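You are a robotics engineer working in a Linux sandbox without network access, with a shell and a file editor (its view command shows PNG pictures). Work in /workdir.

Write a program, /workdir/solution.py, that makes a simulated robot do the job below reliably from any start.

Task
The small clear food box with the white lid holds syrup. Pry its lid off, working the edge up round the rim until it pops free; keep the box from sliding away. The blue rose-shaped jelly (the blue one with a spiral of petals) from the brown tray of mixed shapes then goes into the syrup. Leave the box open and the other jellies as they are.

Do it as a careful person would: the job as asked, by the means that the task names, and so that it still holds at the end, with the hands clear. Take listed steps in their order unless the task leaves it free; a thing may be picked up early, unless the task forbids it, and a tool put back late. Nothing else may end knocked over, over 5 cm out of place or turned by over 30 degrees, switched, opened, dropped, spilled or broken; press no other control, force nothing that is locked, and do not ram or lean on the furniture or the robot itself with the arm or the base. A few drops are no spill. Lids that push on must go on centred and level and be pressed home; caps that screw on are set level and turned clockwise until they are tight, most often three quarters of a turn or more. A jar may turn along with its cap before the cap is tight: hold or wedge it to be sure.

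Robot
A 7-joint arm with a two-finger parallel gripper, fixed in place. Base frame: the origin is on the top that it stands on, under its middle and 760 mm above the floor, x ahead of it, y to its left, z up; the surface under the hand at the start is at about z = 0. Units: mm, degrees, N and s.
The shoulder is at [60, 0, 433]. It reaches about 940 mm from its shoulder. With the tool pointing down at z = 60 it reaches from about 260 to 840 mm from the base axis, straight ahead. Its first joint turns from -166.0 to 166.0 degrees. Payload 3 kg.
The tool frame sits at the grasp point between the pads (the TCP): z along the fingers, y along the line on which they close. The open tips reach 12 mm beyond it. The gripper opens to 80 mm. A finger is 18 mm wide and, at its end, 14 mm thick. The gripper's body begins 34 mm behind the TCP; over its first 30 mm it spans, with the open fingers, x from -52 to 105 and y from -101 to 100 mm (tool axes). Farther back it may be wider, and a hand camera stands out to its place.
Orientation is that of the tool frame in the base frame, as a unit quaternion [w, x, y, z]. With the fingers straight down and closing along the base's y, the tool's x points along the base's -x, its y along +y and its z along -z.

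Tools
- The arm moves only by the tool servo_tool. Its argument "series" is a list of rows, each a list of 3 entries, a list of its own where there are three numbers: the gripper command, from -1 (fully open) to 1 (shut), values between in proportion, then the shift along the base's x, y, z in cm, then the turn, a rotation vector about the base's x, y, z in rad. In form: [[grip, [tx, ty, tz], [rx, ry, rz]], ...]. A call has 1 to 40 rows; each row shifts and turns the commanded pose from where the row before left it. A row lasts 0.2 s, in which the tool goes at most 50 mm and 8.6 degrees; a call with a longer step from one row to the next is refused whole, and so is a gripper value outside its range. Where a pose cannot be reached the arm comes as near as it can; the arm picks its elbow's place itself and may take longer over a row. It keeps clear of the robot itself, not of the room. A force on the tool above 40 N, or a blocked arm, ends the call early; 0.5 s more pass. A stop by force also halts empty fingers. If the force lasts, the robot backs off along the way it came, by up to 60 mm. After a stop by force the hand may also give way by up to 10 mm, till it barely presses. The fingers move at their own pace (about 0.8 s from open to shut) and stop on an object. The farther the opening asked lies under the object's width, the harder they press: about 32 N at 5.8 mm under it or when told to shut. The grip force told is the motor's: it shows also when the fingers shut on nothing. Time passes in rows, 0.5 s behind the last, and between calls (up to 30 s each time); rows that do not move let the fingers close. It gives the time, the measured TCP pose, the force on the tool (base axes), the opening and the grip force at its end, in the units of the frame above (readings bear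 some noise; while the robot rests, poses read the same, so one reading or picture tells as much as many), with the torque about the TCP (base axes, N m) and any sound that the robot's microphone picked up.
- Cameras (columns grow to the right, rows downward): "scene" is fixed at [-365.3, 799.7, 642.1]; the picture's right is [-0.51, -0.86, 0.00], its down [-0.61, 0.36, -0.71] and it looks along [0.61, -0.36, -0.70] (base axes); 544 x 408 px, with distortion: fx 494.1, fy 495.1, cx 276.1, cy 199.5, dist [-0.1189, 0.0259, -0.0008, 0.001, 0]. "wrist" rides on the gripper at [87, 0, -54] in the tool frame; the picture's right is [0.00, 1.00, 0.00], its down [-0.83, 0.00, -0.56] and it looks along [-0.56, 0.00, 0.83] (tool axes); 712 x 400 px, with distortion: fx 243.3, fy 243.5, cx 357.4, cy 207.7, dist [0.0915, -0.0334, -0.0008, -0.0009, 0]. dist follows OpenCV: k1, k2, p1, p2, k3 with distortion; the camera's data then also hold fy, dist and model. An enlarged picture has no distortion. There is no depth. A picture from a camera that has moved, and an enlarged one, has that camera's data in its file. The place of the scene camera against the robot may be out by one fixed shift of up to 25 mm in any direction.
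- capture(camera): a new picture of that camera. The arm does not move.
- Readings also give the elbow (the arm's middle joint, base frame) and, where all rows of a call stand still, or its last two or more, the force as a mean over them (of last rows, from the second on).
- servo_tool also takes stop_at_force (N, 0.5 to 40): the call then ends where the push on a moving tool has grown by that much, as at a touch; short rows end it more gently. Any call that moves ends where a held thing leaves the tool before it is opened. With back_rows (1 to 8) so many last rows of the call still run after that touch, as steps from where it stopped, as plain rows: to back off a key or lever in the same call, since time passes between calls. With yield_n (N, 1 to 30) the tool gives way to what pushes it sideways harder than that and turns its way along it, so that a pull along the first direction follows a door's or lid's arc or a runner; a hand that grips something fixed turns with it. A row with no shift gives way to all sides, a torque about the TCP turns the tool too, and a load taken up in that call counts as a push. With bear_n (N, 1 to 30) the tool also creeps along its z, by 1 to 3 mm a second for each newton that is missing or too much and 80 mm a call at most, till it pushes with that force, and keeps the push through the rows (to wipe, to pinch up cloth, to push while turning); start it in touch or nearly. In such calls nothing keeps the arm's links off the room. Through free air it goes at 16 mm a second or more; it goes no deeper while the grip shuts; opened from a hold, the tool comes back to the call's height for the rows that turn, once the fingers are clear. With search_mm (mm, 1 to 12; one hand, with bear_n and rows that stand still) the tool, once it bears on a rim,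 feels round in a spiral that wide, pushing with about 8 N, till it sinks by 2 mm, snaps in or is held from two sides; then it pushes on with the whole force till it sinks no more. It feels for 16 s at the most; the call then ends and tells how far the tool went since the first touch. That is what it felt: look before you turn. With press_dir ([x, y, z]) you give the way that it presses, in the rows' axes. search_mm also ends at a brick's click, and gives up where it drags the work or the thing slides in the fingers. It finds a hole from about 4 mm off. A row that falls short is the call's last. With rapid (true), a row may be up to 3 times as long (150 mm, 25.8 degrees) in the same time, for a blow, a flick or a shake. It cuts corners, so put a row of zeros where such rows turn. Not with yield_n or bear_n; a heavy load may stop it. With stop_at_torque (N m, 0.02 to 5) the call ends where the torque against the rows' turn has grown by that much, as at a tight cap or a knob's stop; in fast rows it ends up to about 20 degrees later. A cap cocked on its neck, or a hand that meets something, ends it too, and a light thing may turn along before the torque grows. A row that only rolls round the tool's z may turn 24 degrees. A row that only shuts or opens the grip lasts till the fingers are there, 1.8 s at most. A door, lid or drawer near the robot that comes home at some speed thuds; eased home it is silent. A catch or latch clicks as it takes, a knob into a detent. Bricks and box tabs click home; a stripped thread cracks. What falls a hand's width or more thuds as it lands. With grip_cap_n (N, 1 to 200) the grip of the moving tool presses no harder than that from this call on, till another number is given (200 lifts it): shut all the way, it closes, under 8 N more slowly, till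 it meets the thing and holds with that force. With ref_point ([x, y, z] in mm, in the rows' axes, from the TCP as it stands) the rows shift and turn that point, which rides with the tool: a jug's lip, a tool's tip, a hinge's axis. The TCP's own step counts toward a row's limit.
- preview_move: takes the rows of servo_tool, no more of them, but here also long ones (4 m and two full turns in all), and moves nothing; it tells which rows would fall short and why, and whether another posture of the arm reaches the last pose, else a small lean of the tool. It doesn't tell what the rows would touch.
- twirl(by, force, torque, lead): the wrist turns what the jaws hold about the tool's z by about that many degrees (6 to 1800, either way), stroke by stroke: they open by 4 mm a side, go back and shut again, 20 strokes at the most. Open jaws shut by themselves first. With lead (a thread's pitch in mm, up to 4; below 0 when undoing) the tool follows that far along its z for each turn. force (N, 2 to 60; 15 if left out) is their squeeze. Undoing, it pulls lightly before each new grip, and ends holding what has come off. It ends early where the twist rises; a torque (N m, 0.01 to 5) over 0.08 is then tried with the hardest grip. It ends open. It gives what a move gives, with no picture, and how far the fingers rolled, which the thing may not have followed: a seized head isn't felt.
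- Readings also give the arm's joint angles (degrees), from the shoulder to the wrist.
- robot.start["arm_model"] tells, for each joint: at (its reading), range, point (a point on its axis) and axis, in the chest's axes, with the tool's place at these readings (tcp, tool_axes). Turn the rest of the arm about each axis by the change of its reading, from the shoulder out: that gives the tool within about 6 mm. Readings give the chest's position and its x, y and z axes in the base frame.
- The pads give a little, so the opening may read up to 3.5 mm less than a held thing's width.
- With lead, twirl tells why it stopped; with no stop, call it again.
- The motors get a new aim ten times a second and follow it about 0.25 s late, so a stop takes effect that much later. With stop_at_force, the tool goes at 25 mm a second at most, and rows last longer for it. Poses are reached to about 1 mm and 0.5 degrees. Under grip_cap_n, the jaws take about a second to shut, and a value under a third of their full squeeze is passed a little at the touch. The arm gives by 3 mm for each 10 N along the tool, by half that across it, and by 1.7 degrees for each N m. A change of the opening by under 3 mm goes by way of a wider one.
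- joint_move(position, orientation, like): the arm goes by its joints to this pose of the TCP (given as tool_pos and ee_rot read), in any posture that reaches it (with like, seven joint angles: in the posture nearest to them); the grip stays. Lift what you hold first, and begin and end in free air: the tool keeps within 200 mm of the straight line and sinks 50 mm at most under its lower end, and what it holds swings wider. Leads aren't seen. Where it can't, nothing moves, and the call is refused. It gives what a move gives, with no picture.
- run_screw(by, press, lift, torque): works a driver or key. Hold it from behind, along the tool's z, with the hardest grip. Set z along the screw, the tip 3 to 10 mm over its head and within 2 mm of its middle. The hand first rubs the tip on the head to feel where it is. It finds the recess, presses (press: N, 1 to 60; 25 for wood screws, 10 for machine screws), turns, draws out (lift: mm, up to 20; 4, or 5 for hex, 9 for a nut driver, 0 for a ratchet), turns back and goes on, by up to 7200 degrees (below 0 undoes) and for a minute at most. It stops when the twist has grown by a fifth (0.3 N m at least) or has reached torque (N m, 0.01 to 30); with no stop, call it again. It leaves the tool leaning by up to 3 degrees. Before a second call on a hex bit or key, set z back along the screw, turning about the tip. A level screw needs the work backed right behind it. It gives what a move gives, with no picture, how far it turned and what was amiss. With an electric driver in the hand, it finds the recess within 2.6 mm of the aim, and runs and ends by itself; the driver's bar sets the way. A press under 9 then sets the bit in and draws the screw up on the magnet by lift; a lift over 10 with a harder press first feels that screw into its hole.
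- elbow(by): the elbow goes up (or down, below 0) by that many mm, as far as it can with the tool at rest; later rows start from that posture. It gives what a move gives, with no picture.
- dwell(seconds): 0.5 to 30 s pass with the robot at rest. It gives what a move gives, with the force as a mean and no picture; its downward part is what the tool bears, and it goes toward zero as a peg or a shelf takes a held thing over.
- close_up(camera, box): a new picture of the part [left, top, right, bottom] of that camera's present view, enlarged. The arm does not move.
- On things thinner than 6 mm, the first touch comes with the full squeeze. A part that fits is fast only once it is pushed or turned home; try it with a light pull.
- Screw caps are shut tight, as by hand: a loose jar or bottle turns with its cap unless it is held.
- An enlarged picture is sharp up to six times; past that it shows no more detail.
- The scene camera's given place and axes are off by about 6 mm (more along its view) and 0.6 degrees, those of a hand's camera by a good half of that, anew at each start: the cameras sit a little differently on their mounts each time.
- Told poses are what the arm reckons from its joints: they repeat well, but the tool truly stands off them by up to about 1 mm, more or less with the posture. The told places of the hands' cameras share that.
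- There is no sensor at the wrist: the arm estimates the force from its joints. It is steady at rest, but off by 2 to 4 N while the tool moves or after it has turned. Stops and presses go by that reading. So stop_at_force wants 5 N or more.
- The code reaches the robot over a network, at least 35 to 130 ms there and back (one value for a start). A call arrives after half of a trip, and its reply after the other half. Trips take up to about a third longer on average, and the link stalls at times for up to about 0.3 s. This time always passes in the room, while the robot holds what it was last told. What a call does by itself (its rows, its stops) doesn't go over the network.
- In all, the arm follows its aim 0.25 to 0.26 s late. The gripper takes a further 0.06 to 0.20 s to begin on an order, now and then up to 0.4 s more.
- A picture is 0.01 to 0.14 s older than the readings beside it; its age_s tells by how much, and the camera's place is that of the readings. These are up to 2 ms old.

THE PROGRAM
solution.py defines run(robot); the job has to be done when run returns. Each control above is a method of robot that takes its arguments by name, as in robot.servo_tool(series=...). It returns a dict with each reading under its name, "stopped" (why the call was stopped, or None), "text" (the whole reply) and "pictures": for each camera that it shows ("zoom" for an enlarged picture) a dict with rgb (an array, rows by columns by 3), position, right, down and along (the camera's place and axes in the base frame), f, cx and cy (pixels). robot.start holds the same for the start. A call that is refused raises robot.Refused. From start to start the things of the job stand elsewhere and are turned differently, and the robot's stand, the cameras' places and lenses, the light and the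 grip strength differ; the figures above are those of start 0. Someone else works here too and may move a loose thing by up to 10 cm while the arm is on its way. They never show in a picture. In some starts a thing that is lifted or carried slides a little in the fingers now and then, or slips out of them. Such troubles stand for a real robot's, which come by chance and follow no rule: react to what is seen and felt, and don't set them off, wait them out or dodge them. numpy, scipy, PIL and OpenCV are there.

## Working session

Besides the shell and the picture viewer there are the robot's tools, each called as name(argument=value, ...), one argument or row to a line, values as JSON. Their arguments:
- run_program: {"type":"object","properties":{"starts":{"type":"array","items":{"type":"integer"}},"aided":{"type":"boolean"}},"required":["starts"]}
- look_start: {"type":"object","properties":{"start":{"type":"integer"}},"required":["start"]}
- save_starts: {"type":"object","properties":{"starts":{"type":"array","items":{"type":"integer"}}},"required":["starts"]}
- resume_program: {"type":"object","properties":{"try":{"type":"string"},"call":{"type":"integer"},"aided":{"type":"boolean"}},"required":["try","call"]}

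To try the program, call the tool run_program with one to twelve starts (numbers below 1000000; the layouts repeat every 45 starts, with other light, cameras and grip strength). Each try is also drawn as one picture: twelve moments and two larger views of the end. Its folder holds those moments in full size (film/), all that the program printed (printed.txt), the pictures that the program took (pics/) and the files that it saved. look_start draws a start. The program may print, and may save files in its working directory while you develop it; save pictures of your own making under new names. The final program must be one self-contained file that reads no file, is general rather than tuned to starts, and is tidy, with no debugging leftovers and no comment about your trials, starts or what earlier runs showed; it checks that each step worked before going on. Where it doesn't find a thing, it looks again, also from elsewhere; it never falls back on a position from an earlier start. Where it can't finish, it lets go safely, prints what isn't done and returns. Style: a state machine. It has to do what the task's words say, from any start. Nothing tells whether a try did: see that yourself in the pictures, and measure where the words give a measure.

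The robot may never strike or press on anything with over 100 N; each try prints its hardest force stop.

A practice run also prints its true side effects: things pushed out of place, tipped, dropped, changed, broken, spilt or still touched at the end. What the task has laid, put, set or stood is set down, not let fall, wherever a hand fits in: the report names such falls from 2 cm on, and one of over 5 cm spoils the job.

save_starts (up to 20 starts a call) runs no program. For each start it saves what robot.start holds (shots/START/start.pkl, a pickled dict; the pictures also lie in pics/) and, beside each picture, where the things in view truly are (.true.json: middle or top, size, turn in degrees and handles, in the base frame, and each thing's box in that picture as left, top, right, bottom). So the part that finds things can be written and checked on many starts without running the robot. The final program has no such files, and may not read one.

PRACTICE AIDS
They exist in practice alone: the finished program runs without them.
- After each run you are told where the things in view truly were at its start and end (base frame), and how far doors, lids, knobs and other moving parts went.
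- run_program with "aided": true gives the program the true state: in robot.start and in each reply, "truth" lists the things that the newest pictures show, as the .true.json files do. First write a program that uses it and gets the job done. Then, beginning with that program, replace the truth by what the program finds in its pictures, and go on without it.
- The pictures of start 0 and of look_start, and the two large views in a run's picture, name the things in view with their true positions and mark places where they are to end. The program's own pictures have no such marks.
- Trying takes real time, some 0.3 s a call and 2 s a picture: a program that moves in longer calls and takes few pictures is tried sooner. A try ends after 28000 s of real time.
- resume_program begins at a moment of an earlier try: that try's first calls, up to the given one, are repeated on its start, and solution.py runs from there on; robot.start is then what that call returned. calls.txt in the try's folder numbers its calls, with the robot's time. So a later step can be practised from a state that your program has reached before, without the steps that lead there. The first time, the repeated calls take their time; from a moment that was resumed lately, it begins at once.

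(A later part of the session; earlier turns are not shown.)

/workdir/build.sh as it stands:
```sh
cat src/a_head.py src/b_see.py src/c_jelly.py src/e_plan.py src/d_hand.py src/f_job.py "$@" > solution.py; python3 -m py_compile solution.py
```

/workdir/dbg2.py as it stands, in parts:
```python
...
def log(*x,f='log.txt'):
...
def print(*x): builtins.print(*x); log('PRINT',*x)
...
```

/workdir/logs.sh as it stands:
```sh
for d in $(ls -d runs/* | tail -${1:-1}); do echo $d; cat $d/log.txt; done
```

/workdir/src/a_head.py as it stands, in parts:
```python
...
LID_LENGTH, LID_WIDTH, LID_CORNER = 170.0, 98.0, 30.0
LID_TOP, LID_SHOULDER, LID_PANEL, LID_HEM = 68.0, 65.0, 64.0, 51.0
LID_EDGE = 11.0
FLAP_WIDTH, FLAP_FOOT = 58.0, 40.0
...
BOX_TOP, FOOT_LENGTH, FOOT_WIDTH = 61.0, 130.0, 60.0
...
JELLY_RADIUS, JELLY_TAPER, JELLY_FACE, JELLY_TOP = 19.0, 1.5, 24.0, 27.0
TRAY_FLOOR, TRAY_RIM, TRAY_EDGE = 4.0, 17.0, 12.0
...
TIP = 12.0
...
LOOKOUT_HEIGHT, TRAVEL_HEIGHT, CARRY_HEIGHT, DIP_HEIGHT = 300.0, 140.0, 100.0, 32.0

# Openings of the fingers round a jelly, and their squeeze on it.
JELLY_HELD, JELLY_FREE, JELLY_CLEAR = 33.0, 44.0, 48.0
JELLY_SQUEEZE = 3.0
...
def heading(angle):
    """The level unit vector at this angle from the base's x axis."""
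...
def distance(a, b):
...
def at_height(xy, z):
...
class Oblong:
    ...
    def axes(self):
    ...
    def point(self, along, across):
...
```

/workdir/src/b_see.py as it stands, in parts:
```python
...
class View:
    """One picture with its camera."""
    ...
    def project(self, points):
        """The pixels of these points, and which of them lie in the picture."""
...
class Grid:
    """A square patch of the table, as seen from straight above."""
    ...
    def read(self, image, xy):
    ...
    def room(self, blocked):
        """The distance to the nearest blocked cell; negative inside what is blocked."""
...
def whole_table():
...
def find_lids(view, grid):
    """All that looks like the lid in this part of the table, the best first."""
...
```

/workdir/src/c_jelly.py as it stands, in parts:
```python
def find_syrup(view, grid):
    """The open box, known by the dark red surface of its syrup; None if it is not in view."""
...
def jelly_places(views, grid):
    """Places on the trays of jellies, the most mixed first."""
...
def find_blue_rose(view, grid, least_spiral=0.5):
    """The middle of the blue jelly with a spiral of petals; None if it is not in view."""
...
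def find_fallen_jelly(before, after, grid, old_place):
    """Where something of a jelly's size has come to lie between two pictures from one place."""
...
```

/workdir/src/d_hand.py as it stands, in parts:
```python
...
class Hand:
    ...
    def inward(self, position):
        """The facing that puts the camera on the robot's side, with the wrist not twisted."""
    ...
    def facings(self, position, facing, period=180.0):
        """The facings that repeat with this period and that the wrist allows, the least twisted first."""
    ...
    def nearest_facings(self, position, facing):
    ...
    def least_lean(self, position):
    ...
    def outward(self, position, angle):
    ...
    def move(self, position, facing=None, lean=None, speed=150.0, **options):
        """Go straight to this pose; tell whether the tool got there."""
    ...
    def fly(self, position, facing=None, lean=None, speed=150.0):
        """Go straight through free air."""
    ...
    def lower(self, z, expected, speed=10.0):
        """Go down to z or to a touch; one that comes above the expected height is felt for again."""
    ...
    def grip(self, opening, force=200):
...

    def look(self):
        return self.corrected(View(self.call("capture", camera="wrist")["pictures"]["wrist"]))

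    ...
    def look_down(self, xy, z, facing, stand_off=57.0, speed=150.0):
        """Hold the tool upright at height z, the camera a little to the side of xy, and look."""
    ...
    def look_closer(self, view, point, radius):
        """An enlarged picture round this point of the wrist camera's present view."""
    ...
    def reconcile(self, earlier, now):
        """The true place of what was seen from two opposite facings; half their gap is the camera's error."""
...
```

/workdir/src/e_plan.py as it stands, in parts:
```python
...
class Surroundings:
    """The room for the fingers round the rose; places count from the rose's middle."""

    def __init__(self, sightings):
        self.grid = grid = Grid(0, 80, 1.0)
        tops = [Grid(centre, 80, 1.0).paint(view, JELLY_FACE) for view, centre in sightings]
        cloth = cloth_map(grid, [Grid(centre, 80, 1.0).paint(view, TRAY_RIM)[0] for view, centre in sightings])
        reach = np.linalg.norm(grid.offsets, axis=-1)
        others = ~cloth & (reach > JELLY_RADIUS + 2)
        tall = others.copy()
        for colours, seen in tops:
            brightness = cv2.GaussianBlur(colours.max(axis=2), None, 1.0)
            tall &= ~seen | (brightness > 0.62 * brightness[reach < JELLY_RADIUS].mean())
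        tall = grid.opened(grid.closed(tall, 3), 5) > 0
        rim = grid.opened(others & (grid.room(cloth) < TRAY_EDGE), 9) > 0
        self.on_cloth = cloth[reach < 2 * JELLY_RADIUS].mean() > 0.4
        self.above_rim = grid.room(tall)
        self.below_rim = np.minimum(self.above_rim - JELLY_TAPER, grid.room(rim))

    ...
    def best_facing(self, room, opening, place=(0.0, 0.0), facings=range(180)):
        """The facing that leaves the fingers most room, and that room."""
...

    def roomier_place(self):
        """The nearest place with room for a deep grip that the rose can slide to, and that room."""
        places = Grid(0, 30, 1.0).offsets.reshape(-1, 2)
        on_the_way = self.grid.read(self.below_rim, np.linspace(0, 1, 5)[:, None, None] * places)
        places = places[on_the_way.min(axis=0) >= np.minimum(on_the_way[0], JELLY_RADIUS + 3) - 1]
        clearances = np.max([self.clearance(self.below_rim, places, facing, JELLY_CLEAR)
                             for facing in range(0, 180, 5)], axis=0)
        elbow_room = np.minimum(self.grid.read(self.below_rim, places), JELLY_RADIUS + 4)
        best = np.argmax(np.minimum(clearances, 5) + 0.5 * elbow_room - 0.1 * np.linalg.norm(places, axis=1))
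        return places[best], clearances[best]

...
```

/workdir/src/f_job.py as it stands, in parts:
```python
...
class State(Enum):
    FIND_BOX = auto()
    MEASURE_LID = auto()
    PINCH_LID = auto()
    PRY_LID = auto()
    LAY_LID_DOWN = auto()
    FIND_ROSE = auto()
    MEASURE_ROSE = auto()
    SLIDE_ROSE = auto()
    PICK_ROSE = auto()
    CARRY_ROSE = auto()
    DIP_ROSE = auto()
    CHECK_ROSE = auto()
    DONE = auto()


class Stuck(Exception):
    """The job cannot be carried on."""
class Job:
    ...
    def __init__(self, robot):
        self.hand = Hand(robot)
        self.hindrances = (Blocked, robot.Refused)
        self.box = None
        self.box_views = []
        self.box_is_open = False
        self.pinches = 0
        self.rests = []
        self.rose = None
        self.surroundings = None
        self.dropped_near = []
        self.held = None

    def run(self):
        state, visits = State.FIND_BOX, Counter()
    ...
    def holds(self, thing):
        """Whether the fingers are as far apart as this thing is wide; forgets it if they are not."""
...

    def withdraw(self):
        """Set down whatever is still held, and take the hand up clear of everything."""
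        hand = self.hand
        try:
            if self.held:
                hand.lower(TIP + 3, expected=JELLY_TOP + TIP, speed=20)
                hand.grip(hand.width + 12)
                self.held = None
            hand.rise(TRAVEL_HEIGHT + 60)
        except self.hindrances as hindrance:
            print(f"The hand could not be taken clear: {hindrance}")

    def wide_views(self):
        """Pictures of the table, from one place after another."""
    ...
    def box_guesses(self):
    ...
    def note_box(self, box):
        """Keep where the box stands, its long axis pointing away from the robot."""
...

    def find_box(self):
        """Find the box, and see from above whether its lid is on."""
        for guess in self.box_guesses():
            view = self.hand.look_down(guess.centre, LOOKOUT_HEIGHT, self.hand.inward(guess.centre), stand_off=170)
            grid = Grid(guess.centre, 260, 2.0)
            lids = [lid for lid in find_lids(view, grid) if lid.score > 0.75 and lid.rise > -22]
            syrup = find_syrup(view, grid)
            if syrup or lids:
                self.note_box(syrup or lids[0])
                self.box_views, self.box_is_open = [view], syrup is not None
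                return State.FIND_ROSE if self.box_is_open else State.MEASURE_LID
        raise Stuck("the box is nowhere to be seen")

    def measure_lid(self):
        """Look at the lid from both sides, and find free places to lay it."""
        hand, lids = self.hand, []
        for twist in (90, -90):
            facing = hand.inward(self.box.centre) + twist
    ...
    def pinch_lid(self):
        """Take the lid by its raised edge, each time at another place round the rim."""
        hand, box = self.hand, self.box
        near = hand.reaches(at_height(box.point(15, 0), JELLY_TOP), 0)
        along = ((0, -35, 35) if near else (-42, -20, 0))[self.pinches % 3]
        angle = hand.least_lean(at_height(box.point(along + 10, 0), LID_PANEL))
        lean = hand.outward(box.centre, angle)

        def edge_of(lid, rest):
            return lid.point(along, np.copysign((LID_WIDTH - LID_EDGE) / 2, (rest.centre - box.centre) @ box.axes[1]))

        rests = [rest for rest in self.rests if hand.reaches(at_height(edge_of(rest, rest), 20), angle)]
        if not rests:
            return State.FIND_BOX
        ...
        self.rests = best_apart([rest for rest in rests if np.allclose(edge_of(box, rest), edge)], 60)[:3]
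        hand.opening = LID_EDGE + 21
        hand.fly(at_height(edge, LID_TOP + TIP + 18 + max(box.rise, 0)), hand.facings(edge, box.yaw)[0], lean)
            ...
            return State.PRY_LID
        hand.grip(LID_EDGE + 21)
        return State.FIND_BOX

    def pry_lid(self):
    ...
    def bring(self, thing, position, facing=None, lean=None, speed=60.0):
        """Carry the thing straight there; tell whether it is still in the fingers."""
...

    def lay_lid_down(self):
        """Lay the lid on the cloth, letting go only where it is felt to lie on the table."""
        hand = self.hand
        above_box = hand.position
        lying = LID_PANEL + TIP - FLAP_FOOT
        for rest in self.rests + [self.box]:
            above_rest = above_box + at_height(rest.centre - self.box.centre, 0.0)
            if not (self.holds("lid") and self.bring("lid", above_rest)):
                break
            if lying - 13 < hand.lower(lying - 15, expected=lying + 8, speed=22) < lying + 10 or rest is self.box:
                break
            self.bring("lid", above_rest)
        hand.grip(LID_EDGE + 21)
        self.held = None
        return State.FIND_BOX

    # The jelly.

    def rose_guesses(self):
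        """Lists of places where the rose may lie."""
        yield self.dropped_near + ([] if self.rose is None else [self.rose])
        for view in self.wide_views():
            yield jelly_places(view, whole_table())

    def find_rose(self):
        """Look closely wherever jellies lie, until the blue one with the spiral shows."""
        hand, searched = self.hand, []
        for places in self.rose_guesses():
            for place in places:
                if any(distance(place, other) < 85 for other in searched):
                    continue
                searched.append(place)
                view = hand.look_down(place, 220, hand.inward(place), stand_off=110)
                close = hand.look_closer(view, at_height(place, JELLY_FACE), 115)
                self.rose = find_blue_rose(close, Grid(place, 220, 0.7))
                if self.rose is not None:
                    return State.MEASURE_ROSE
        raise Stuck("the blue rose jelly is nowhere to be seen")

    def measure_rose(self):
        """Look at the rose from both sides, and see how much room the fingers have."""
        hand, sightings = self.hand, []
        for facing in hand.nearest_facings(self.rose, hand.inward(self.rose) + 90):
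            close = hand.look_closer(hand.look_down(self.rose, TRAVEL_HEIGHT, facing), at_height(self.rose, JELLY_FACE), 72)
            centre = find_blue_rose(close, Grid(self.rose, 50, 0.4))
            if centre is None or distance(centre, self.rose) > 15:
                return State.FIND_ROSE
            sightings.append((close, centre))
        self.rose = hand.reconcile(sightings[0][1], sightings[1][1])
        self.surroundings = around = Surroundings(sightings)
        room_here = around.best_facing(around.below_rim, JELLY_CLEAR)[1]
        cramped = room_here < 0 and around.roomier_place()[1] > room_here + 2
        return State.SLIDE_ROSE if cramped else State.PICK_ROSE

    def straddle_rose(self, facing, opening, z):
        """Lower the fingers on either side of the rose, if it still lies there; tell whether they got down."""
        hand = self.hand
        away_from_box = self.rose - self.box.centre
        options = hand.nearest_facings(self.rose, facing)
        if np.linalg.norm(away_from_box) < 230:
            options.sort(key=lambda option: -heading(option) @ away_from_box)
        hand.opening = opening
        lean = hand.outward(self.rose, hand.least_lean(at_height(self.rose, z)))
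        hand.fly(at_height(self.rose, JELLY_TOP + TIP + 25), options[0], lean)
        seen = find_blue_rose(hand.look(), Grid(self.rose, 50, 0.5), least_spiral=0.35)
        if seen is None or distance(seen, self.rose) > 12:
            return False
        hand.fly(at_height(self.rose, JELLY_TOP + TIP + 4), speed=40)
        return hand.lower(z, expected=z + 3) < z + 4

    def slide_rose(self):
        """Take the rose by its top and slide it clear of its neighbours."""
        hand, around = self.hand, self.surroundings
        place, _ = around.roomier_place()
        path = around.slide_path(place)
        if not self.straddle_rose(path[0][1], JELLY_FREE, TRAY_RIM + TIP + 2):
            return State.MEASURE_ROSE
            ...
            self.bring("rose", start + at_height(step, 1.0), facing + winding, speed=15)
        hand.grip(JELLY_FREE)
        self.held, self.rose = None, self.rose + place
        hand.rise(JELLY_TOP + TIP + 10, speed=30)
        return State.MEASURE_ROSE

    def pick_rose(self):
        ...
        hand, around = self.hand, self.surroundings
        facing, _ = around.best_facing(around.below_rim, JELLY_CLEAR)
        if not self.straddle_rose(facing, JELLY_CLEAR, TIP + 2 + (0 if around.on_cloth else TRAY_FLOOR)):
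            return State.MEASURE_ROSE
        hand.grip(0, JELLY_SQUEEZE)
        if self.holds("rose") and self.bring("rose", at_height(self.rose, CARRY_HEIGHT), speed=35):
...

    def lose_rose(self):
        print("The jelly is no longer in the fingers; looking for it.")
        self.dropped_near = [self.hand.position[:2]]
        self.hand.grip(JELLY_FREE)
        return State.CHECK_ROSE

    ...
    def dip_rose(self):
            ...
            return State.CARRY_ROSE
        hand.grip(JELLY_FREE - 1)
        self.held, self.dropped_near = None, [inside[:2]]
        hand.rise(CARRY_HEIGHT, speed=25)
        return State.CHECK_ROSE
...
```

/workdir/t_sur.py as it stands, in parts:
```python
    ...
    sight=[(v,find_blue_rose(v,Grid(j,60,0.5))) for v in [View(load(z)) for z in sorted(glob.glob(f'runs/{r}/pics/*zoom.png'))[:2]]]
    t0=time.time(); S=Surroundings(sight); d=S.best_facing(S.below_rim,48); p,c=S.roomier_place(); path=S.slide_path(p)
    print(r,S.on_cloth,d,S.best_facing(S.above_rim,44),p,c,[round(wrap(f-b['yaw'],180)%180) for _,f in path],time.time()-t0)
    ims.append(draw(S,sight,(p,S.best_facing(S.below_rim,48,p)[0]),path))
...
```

```bash
cd /workdir && python3 - <<'E'
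s=open('src/f_job.py').read()
def rep(a,b):
    global s
    assert s.count(a)==1,a
    s=s.replace(a,b)
def repdef(name,new):
    global s
    a=s.index(f'    def {name}(')
    import re
    m=re.search(r'\n(    def |    # |\ndef )',s[a+10:]); b=a+10+m.start()+1
    s=s[:a]+new+'\n'+s[b:]
rep("    FIND_ROSE = auto()\n","    NUDGE_LID = auto()\n    FIND_ROSE = auto()\n")
rep('''        self.rests = []
        self.rose = None
        self.surroundings = None
        self.dropped_near = []
''','''        self.rests = []
        self.lid_slipped = False
        self.rose = None
        self.surroundings = None
        self.overview = None
        self.dropped_near = None
''')
repdef('find_box','''    def find_box(self):
        """Find the box, and see from above whether its lid is on it, beside it or leaning on it."""
        for guess in self.box_guesses():
            view = self.hand.look_down(guess.centre, LOOKOUT_HEIGHT, self.hand.inward(guess.centre), stand_off=170)
            grid = Grid(guess.centre, 320, 2.0)
            lids = [lid for lid in find_lids(view, grid) if lid.score > 0.75]
            on_top = [lid for lid in lids if lid.rise > -FLAP_FOOT / 2]
            syrup = find_syrup(view, grid)
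            if syrup or on_top:
                self.note_box(syrup or on_top[0])
                self.box_views, self.box_is_open = [view], syrup is not None
                if not self.box_is_open:
                    return State.MEASURE_LID
                lies_flat = any(lid.rise < 8 - FLAP_FOOT for lid in lids)
                return State.NUDGE_LID if self.lid_slipped and not lies_flat else State.FIND_ROSE
        raise Stuck("the box is nowhere to be seen")
''')
repdef('lay_lid_down','''    def lay_lid_down(self):
        """Lay the lid on the cloth, letting go only where it is felt to lie on the table."""
        hand = self.hand
        above_box = hand.position
        lying = LID_PANEL + TIP - FLAP_FOOT
        for rest in self.rests + [self.box]:
            above_rest = above_box + at_height(rest.centre - self.box.centre, 0.0)
            if not (self.holds("lid") and self.bring("lid", above_rest)):
                break
            if lying - 13 < hand.lower(lying - 15, expected=lying + 8, speed=22) < lying + 10 or rest is self.box:
                break
            self.bring("lid", above_rest)
        self.lid_slipped = not self.holds("lid")
        if self.lid_slipped:
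            print("The lid is no longer in the fingers; looking for it.")
        self.let_go(LID_FREE)
        return State.FIND_BOX

    def nudge_lid(self):
        """Ease a lid that leans on the box off it, with the fingertips passing just over the rim."""
        hand, box = self.hand, self.box
        along, across = (self.rests[0].centre - box.centre) @ box.axes.T
        side = np.array([0, np.sign(across)] if abs(across) > LID_WIDTH / 2 else [np.sign(along), 0])
        rim = box.point(*(side * [LID_LENGTH / 2, LID_WIDTH / 2]))
        out = side @ box.axes
        angle = hand.least_lean(at_height(rim + 40 * out, BOX_TOP))
        z = BOX_TOP + TIP + 3 + 0.3 * angle
        hand.opening = 0
        hand.fly(at_height(rim - 60 * out, TRAVEL_HEIGHT), hand.facings(rim, box.yaw)[0], hand.outward(rim, angle))
        hand.lower(z, expected=z + 4, speed=22)
        hand.move(at_height(rim + 40 * out, hand.position[2]), speed=22, stop_at_force=10)
        self.lid_slipped = False
        return State.FIND_BOX
''')
rep('''    def withdraw(self):''','''    def let_go(self, opening):
        self.hand.grip(opening)
        self.held = None

    def withdraw(self):''')
rep('''                hand.grip(hand.width + 12)
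                self.held = None
''','''                self.let_go(hand.width + 12)
''')
rep('''        hand.grip(LID_EDGE + 21)
        self.held = None
''','''        self.let_go(LID_FREE)
''')
rep("        hand.grip(LID_EDGE + 21)\n","        self.let_go(LID_FREE)\n")
rep("hand.opening = LID_EDGE + 21","hand.opening = LID_FREE")
repdef('rose_guesses','''    def rose_guesses(self):
        """Places where the rose may lie, the likeliest first."""
        if self.rose is not None:
            yield self.rose
        yield from jelly_places(self.hand.first_views(), whole_table())
        for view in self.wide_views():
            yield from jelly_places([view], whole_table())

    def search_for_rose(self, places):
        """Look closely at these places until the blue spiral shows; give its middle, or None."""
        hand, closes = self.hand, []
        for place in places:
            square = at_height(Grid(place, 35, 35).xy, JELLY_FACE)
            seen = any(close.project(square)[1].all() for close in closes)
            if seen or not 330 < distance(place, hand.shoulder[:2]) < 900:
                continue
            view = hand.look_down(place, 220, hand.inward(place), stand_off=110)
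            closes.append(hand.look_closer(view, at_height(place, JELLY_FACE), 115))
            rose = find_blue_rose(closes[-1], Grid(place, 260, 0.7))
            if rose is not None:
                return rose
        return None

    def look_over_the_way(self, middle):
        self.hand.grip(JELLY_FREE)
        return self.hand.look_down(middle, LOOKOUT_HEIGHT + 80, self.hand.inward(middle), stand_off=190)
''')
repdef('find_rose','''    def find_rose(self):
        """Find the rose by its spiral or, if it has fallen face down, by what has changed on the table."""
        if self.dropped_near is not None:
            middle, old_place, before = self.overview
            fallen = find_fallen_jelly(before, self.look_over_the_way(middle), Grid(middle, 380, 1.5), old_place)
            self.rose = self.search_for_rose(place for place in (fallen, self.dropped_near) if place is not None)
            self.rose = fallen if self.rose is None else self.rose
            if self.rose is not None:
                return State.MEASURE_ROSE
        self.rose = self.search_for_rose(self.rose_guesses())
        if self.rose is None:
            raise Stuck("the blue rose jelly is nowhere to be seen")
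        if self.dropped_near is None:
            middle = (self.rose + self.box.centre) / 2
            self.overview = middle, self.rose, self.look_over_the_way(middle)
        return State.MEASURE_ROSE
''')
repdef('measure_rose','''    def measure_rose(self):
        """Look at the rose from both sides, and see how much room the fingers have."""
        hand, views, centres = self.hand, [], []
        for facing in hand.nearest_facings(self.rose, hand.inward(self.rose) + 90):
            view = hand.look_down(self.rose, TRAVEL_HEIGHT, facing)
            views.append(hand.look_closer(view, at_height(self.rose, JELLY_FACE), 72))
            centres.append(find_blue_rose(views[-1], Grid(self.rose, 50, 0.4)))
        seen_twice = all(centre is not None for centre in centres)
        if self.dropped_near is not None:
            centres = centres if seen_twice else [self.rose] * 2
            self.rose = np.mean(centres, axis=0)
        elif seen_twice and distance(*centres) < 12:
            self.rose = hand.reconcile(*centres)
        else:
            return State.FIND_ROSE
        self.surroundings = Surroundings(views, centres)
        return State.SLIDE_ROSE if self.surroundings.calls_for_a_slide() else State.PICK_ROSE
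''')
repdef('straddle_rose','''    def straddle_rose(self, facing, opening, z):
        """Lower the fingers on either side of the rose, if it still lies there; tell whether they got down.

        A rose that has fallen may lie at any height, so there they go down as far as they can.
        """
        hand = self.hand
        away_from_box = self.rose - self.box.centre
        options = hand.nearest_facings(self.rose, facing)
        if np.linalg.norm(away_from_box) < 230:
            options.sort(key=lambda option: -heading(option) @ away_from_box)
        hand.opening = opening
        lean = hand.outward(self.rose, hand.least_lean(at_height(self.rose, z - TRAY_FLOOR)))
        hand.fly(at_height(self.rose, JELLY_TOP + TIP + 30), options[0], lean)
        if self.dropped_near is not None:
            hand.lower(z - TRAY_FLOOR, expected=z + 3, speed=15)
            return True
        seen = find_blue_rose(hand.look(), Grid(self.rose, 50, 0.5), least_spiral=0.35)
        if seen is None or distance(seen, self.rose) > 12:
            return False
        hand.fly(at_height(self.rose, JELLY_TOP + TIP + 4), speed=40)
        return hand.lower(z, expected=z + 3) < z + 4
''')
rep('''        hand.grip(JELLY_FREE)
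        self.held, self.rose = None, self.rose + place
''','''        self.let_go(JELLY_FREE)
        self.rose = self.rose + place
''')
rep('''        facing, _ = around.best_facing(around.below_rim, JELLY_CLEAR)
        if not self.straddle_rose(facing, JELLY_CLEAR, TIP + 2 + (0 if around.on_cloth else TRAY_FLOOR)):
''','''        if not self.straddle_rose(*self.surroundings.deep_grip(), TRAY_FLOOR + TIP + 2):
''')
rep('''        hand, around = self.hand, self.surroundings
        if not self.straddle_rose(*''','''        if not self.straddle_rose(*''')
rep("        hand.grip(0, JELLY_SQUEEZE)","        self.hand.grip(0, JELLY_SQUEEZE)")
rep('''        self.dropped_near = [self.hand.position[:2]]
        self.hand.grip(JELLY_FREE)
''','''        self.dropped_near = self.hand.position[:2]
        self.let_go(JELLY_FREE)
''')
rep('''        hand.grip(JELLY_FREE - 1)
        self.held, self.dropped_near = None, [inside[:2]]
''','''        self.dropped_near = inside[:2]
        self.let_go(JELLY_FREE - 1)
''')
open('src/f_job.py','w').write(s)

s=open('src/e_plan.py').read()
rep("def __init__(self, sightings):\n        self.grid = grid = Grid(0, 80, 1.0)\n","def __init__(self, views, centres):\n        self.grid = grid = Grid(0, 80, 1.0)\n        sightings = list(zip(views, centres))\n")
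rep("        self.on_cloth = cloth[reach < 2 * JELLY_RADIUS].mean() > 0.4\n","")
rep('''    def roomier_place(self):''','''    def deep_grip(self):
        """The facing and the opening for a grip low on the rose; wide where there is room."""
        for opening in (JELLY_CLEAR + 16, JELLY_CLEAR + 8, JELLY_CLEAR):
            facing, clearance = self.best_facing(self.below_rim, opening)
            if clearance > 4:
                break
        return facing, opening

    def calls_for_a_slide(self):
        """Whether a deep grip has no room here, while a shallow one can bring the rose to where it has."""
        return (self.best_facing(self.below_rim, JELLY_CLEAR)[1] < -0.5
                and self.best_facing(self.above_rim, JELLY_FREE)[1] > -3 and self.roomier_place()[1] > 0)

    def roomier_place(self):''')
open('src/e_plan.py','w').write(s)

s=open('src/d_hand.py').read()
rep('''    def look(self):''','''    def first_views(self):
        return [View(picture) for picture in self.robot.start["pictures"].values()]

    def look(self):''')
open('src/d_hand.py','w').write(s)
s=open('src/a_head.py').read()
rep("# Openings of the fingers round a jelly, and their squeeze on it.\n","# Openings of the fingers, and their squeeze on a jelly.\nLID_FREE = 32.0\n")
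open('src/a_head.py','w').write(s)
E
sed -i 's/S=Surroundings(sight)/S=Surroundings(*zip(*sight))/; s/S.on_cloth,//' t_sur.py
sed -i 's/cat $d\/log.txt/cut -c1-${2:-215} $d\/log.txt/' logs.sh
cat > brief.py <<'E'
import sys,glob,re
n=int(sys.argv[1])
for d in sorted(glob.glob('runs/*'))[-n:]:
    L=open(d+'/log.txt').read().splitlines()
    ab=lambda s:''.join(w[:2].title() for w in s.split('_')[:2])
    print(d[5:],' '.join(ab(l.split()[1]) if l[0].isdigit() else '['+l[6:60]+']' for l in L if not l.startswith('PRINT Done')),'DONE' if L[-1].startswith('PRINT Done') else 'NOT DONE')
    S=[l for l in L if '||' in l]; print('    ',S[0].split('||')[1],'=>',S[-1].split('||')[1])
E
sh build.sh dbg2.py
```

```text
(no output)
```

run_program(
  starts=[1,2,4,5,7,9],
  aided=true,
)

```text
start 1: the program ran to its end; ended at 109 s after 69 calls; force stops 0; side effects: none; picture: runs/021_start1/film.png
truly, at the start (base frame, mm): food box middle [50.0, 615.0, 30.0], turned -90.0 degrees; rose jelly middle [308.0, 667.0, 13.0]; lid middle [50.0, 615.0, 59.0], turned -90.0 degrees; dessert fork middle [190.0, 518.0, 7.0], turned -88.0 degrees; fork tray middle [201.0, 530.0, 8.0], turned -89.0 degrees; dessert fork middle [213.0, 542.0, 7.0], turned 92.0 degrees
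truly, at the end (base frame, mm): food box middle [53.0, 615.0, 30.0], turned -90.0 degrees; lid middle [-58.0, 615.0, 13.0], turned -90.0 degrees; dessert fork middle [190.0, 518.0, 7.0], turned -88.0 degrees; fork tray middle [201.0, 530.0, 8.0], turned -89.0 degrees; dessert fork middle [213.0, 542.0, 7.0], turned 92.0 degrees; rose jelly middle [306.0, 623.0, 13.0]; rose jelly middle [307.0, 582.0, 13.0]; leaf jelly middle [258.0, 400.0, 13.0]; flower jelly middle [350.0, 622.0, 12.0]; daisy jelly middle [350.0, 579.0, 12.0]; star jelly middle [350.0, 665.0, 13.0]; daisy jelly middle [345.0, 705.0, 12.0]; leaf jelly middle [303.0, 423.0, 13.0]; swirl jelly middle [392.0, 623.0, 14.0]; dahlia jelly middle [392.0, 581.0, 13.0]; heart jelly middle [392.0, 663.0, 12.0]
Done: the lid is off and the blue rose jelly is in the syrup.

start 2: the program ran to its end; ended at 118 s after 68 calls; force stops 0; side effects: none; picture: runs/021_start2/film.png
truly, at the start (base frame, mm): food box middle [77.0, 680.0, 30.0], turned -90.0 degrees; rose jelly middle [258.0, 567.0, 13.0]; lid middle [77.0, 680.0, 59.0], turned -90.0 degrees; dessert fork middle [162.0, 442.0, 7.0], turned 92.0 degrees; fork tray middle [151.0, 430.0, 8.0], turned -89.0 degrees; dessert fork middle [140.0, 418.0, 7.0], turned -88.0 degrees; rose jelly middle [256.0, 523.0, 13.0]; rose jelly middle [257.0, 482.0, 13.0]; flower jelly middle [299.0, 522.0, 12.0]; daisy jelly middle [299.0, 479.0, 12.0]; star jelly middle [300.0, 565.0, 13.0]; daisy jelly middle [295.0, 605.0, 12.0]; leaf jelly middle [208.0, 300.0, 13.0]; leaf jelly middle [253.0, 323.0, 13.0]; swirl jelly middle [342.0, 523.0, 14.0]; dahlia jelly middle [342.0, 481.0, 13.0]
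truly, at the end (base frame, mm): food box middle [77.0, 680.0, 30.0], turned -90.0 degrees; lid middle [-44.0, 680.0, 13.0], turned -90.0 degrees; daisy jelly middle [295.0, 605.0, 12.0]; rose jelly middle [256.0, 523.0, 13.0]; dessert fork middle [162.0, 442.0, 7.0], turned 92.0 degrees; fork tray middle [151.0, 430.0, 8.0], turned -89.0 degrees; star jelly middle [300.0, 565.0, 13.0]; dessert fork middle [140.0, 418.0, 7.0], turned -88.0 degrees; rose jelly middle [257.0, 482.0, 13.0]; flower jelly middle [299.0, 522.0, 12.0]; flower jelly middle [340.0, 613.0, 12.0]; kitchen scale tare button middle [149.0, 965.0, 19.0], slid to -0.0 (shut 0.0, open 2.0); coin middle [340.0, 735.0, 1.0], turned -10.0 degrees; heart jelly middle [342.0, 563.0, 12.0]; daisy jelly middle [299.0, 479.0, 12.0]; swirl jelly middle [342.0, 523.0, 14.0]
truly, parts that move: kitchen scale tare button slides from 0 (shut) to 2 (open) mm: -0 at the start, -0 to -0 on the way, -0 at the end
Done: the lid is off and the blue rose jelly is in the syrup.

start 4: the program ran to its end; ended at 157 s after 96 calls; force stops 0; side effects: none; picture: runs/021_start4/film.png
truly, at the start (base frame, mm): food box middle [50.0, 694.0, 30.0], turned -90.0 degrees; rose jelly middle [308.0, 617.0, 13.0]; lid middle [50.0, 694.0, 59.0], turned -90.0 degrees; dessert fork middle [190.0, 468.0, 7.0], turned -88.0 degrees; fork tray middle [201.0, 480.0, 8.0], turned -89.0 degrees; dessert fork middle [212.0, 492.0, 7.0], turned 92.0 degrees; leaf jelly middle [258.0, 350.0, 13.0]; rose jelly middle [307.0, 532.0, 13.0]; rose jelly middle [306.0, 573.0, 13.0]; leaf jelly middle [303.0, 373.0, 13.0]; leaf jelly middle [272.0, 314.0, 13.0]; leaf jelly middle [308.0, 337.0, 13.0];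 daisy jelly middle [349.0, 529.0, 12.0]; leaf jelly middle [292.0, 284.0, 13.0]; flower jelly middle [349.0, 572.0, 12.0]
truly, at the end (base frame, mm): food box middle [67.0, 688.0, 30.0], turned -91.0 degrees; lid middle [166.0, 694.0, 13.0], turned -90.0 degrees; dessert fork middle [212.0, 492.0, 7.0], turned 92.0 degrees; fork tray middle [201.0, 480.0, 8.0], turned -89.0 degrees; dessert fork middle [190.0, 468.0, 7.0], turned -88.0 degrees; daisy jelly middle [345.0, 656.0, 12.0]; rose jelly middle [307.0, 532.0, 13.0]; star jelly middle [350.0, 615.0, 13.0]; flower jelly middle [390.0, 663.0, 12.0]; daisy jelly middle [349.0, 529.0, 12.0]; heart jelly middle [392.0, 613.0, 12.0]; coin middle [390.0, 785.0, 1.0], turned -10.0 degrees; kitchen scale tare button middle [199.0, 1015.0, 19.0], slid to -0.0 (shut 0.0, open 2.0); dahlia jelly middle [432.0, 659.0, 13.0]; flower tray middle [418.0, 601.0, 9.0], turned -89.0 degrees; star jelly middle [434.0, 615.0, 13.0]
truly, parts that move: kitchen scale tare button slides from 0 (shut) to 2 (open) mm: -0 at the start, -0 to -0 on the way, -0 at the end
The jelly is no longer in the fingers; looking for it.
Done: the lid is off and the blue rose jelly is in the syrup.

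start 5: the program ran to its end; ended at 120 s after 75 calls; force stops 0; side effects: none; picture: runs/021_start5/film.png
truly, at the start (base frame, mm): food box middle [0.0, 780.0, 30.0], turned -90.0 degrees; rose jelly middle [258.0, 467.0, 13.0]; dessert fork middle [162.0, 342.0, 7.0], turned 92.0 degrees; fork tray middle [151.0, 330.0, 8.0], turned -89.0 degrees; dessert fork middle [140.0, 318.0, 7.0], turned -88.0 degrees; rose jelly middle [256.0, 423.0, 13.0]; lid middle [0.0, 780.0, 59.0], turned -90.0 degrees; rose jelly middle [257.0, 382.0, 13.0]; daisy jelly middle [295.0, 505.0, 12.0]; star jelly middle [300.0, 465.0, 13.0]; flower jelly middle [299.0, 422.0, 12.0]; daisy jelly middle [299.0, 379.0, 12.0]; flower jelly middle [340.0, 513.0, 12.0]; heart jelly middle [342.0, 463.0, 12.0]; swirl jelly middle [342.0, 423.0, 14.0]; dahlia jelly middle [342.0, 381.0, 13.0]
truly, at the end (base frame, mm): food box middle [-2.0, 780.0, 30.0], turned -90.0 degrees; lid middle [124.0, 735.0, 13.0], turned -91.0 degrees; kitchen scale tare button middle [149.0, 865.0, 19.0], slid to -0.0 (shut 0.0, open 2.0); kitchen scale middle [235.0, 920.0, 9.0], turned -90.0 degrees; coin middle [335.0, 745.0, 1.0], turned -90.0 degrees; coin middle [345.0, 712.0, 1.0], turned -50.0 degrees; coin middle [340.0, 635.0, 1.0], turned -10.0 degrees
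truly, parts that move: kitchen scale tare button slides from 0 (shut) to 2 (open) mm: -0 at the start, -0 to -0 on the way, -0 at the end
Done: the lid is off and the blue rose jelly is in the syrup.

start 7: the program ran to its end; ended at 169 s after 104 calls; force stops 0; side effects: side flower was pushed out of place; picture: runs/021_start7/film.png
truly, at the start (base frame, mm): food box middle [912.0, -50.0, 30.0], turned 180.0 degrees; rose jelly middle [617.0, -308.0, 13.0]; blossom jelly middle [389.0, -351.0, 11.0]; leaf jelly middle [373.0, -303.0, 13.0]; blossom jelly middle [415.0, -397.0, 11.0]; blossom jelly middle [347.0, -365.0, 11.0]; leaf jelly middle [336.0, -309.0, 13.0]; blossom jelly middle [372.0, -402.0, 11.0]; leaf jelly middle [350.0, -258.0, 13.0]; leaf jelly middle [308.0, -329.0, 13.0]; blossom jelly middle [305.0, -379.0, 11.0]; blossom jelly middle [330.0, -416.0, 11.0]; leaf jelly middle [314.0, -272.0, 13.0]; leaf tray middle [332.0, -385.0, 9.0], turned -153.0 degrees; daisy jelly middle [529.0, -350.0, 12.0]; leaf jelly middle [284.0, -292.0, 13.0]
truly, at the end (base frame, mm): food box middle [914.0, -53.0, 30.0], turned 180.0 degrees; flower jelly middle [907.0, -56.0, 36.0]; lid middle [877.0, -174.0, 13.0], turned 180.0 degrees; kitchen scale tare button middle [1015.0, -199.0, 19.0], slid to -0.0 (shut 0.0, open 2.0); kitchen scale middle [1070.0, -285.0, 9.0], turned 180.0 degrees; coin middle [895.0, -385.0, 1.0], turned 180.0 degrees; coin middle [862.0, -395.0, 1.0], turned -140.0 degrees; coin middle [785.0, -390.0, 1.0], turned -100.0 degrees; daisy jelly middle [654.0, -345.0, 12.0]; star jelly middle [615.0, -349.0, 13.0]; rose jelly middle [572.0, -306.0, 13.0]; flower jelly middle [662.0, -390.0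, 12.0]; dessert fork middle [492.0, -213.0, 7.0], turned 2.0 degrees; fork tray middle [480.0, -201.0, 8.0], turned -179.0 degrees; rose jelly middle [530.0, -307.0, 13.0]; heart jelly middle [612.0, -392.0, 12.0]
truly, parts that move: kitchen scale tare button slides from 0 (shut) to 2 (open) mm: -0 at the start, -0 to -0 on the way, -0 at the end
Done: the lid is off and the blue rose jelly is in the syrup.

start 9: the program ran to its end; ended at 112 s after 75 calls; force stops 0; side effects: none; picture: runs/021_start9/film.png
truly, at the start (base frame, mm): food box middle [667.0, 597.0, 30.0], turned -135.0 degrees; rose jelly middle [689.0, 254.0, 13.0]; leaf jelly middle [460.0, -53.0, 13.0]; leaf jelly middle [469.0, -16.0, 13.0]; leaf jelly middle [419.0, -37.0, 13.0]; order box lid middle [358.0, -251.0, 110.0], turned -107.0 degrees; blossom jelly middle [508.0, -59.0, 11.0]; leaf jelly middle [428.0, -3.0, 13.0]; cup lid middle [387.0, -122.0, 25.0], turned 66.0 degrees; box lid middle [361.0, -245.0, 98.0], turned -109.0 degrees; barcode sticker middle [569.0, -152.0, 46.0], turned -163.0 degrees; blossom jelly middle [519.0, -16.0, 11.0]; leaf jelly middle [486.0, 20.0, 13.0]; leaf jelly middle [443.0, 30.0, 13.0]; blossom jelly middle [551.0, -67.0, 11.0]; blossom jelly middle [563.0, -25.0, 11.0]
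truly, at the end (base frame, mm): food box middle [667.0, 598.0, 30.0], turned -135.0 degrees; lid middle [730.0, 499.0, 13.0], turned -135.0 degrees; kitchen scale tare button middle [894.0, 613.0, 19.0], slid to -0.0 (shut 0.0, open 2.0); daisy jelly middle [743.0, 255.0, 12.0]; rose jelly middle [657.0, 224.0, 13.0]; fork tray middle [517.0, 233.0, 8.0], turned -134.0 degrees; dessert fork middle [501.0, 232.0, 7.0], turned -133.0 degrees; star jelly middle [718.0, 223.0, 13.0]; coin middle [866.0, 315.0, 1.0], turned -55.0 degrees; rose jelly middle [628.0, 195.0, 13.0]; coin middle [940.0, 396.0, 1.0], turned -135.0 degrees; coin middle [924.0, 366.0, 1.0], turned -95.0 degrees; kitchen scale middle [993.0, 591.0, 9.0], turned -135.0 degrees; flower jelly middle [780.0, 228.0, 12.0]; flower jelly middle [687.0, 193.0, 12.0]
truly, parts that move: kitchen scale tare button slides from 0 (shut) to 2 (open) mm: -0 at the start, -0 to -0 on the way, -0 at the end
Done: the lid is off and the blue rose jelly is in the syrup.
```

```bash
cd /workdir && python3 brief.py 6
```

```text
021_start1 FiBo MeLi PiLi PrLi LaLi FiBo FiRo MeRo SlRo MeRo PiRo CaRo DiRo ChRo DONE
      box [50,615,30] -90 t0 | lid [50,615,59] -90 t0 | lly [308,667,13]  t  =>  box [53,615,30] -90 t0 | lid [-58,615,13] -90 t3 | lly [55,613,14]  t 
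021_start2 FiBo MeLi PiLi PrLi LaLi FiBo FiRo MeRo SlRo MeRo PiRo CaRo DiRo ChRo DONE
      box [77,680,30] -90 t0 | lid [77,680,59] -90 t0 | lly [258,567,13]  t  =>  box [77,680,30] -90 t0 | lid [-44,680,13] -90 t3 | lly [80,678,14]  t 
021_start4 FiBo MeLi PiLi PrLi LaLi FiBo FiRo MeRo SlRo MeRo PiRo CaRo DiRo ChRo FiRo MeRo [The jelly is no longer in the fingers; looking for it.] PiRo ChRo DONE
      box [50,694,30] -90 t0 | lid [50,694,59] -90 t0 | lly [308,617,13]  t  =>  box [67,688,30] -91 t0 | lid [166,694,13] -90 t3 | lly [62,694,14]  t 
021_start5 FiBo MeLi PiLi PrLi LaLi FiBo FiRo MeRo SlRo MeRo PiRo CaRo DiRo ChRo DONE
      box [0,780,30] -90 t0 | lid [0,780,59] -90 t0 | lly [258,467,13]  t  =>  box [-2,780,30] -90 t0 | lid [124,735,13] -91 t3 | lly [2,765,23]  t 
021_start7 FiBo MeLi PiLi PrLi LaLi FiBo FiRo MeRo SlRo MeRo PiRo CaRo DiRo ChRo FiRo MeRo PiRo CaRo DiRo ChRo DONE
      box [912,-50,30] 180 t0 | lly [617,-308,13]  t | lid [912,-50,59] 180 t0  =>  box [914,-53,30] 180 t0 | lly [903,-48,14]  t | lid [877,-174,13] 180 t3 
021_start9 FiBo MeLi PiLi PrLi LaLi FiBo FiRo MeRo SlRo MeRo PiRo CaRo DiRo ChRo DONE
      box [667,597,30] -135 t0 | lly [689,254,13]  t | lid [667,597,59] -135 t0  =>  box [667,598,30] -135 t0 | lly [661,590,14]  t | lid [730,499,13] -135 t3 
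```

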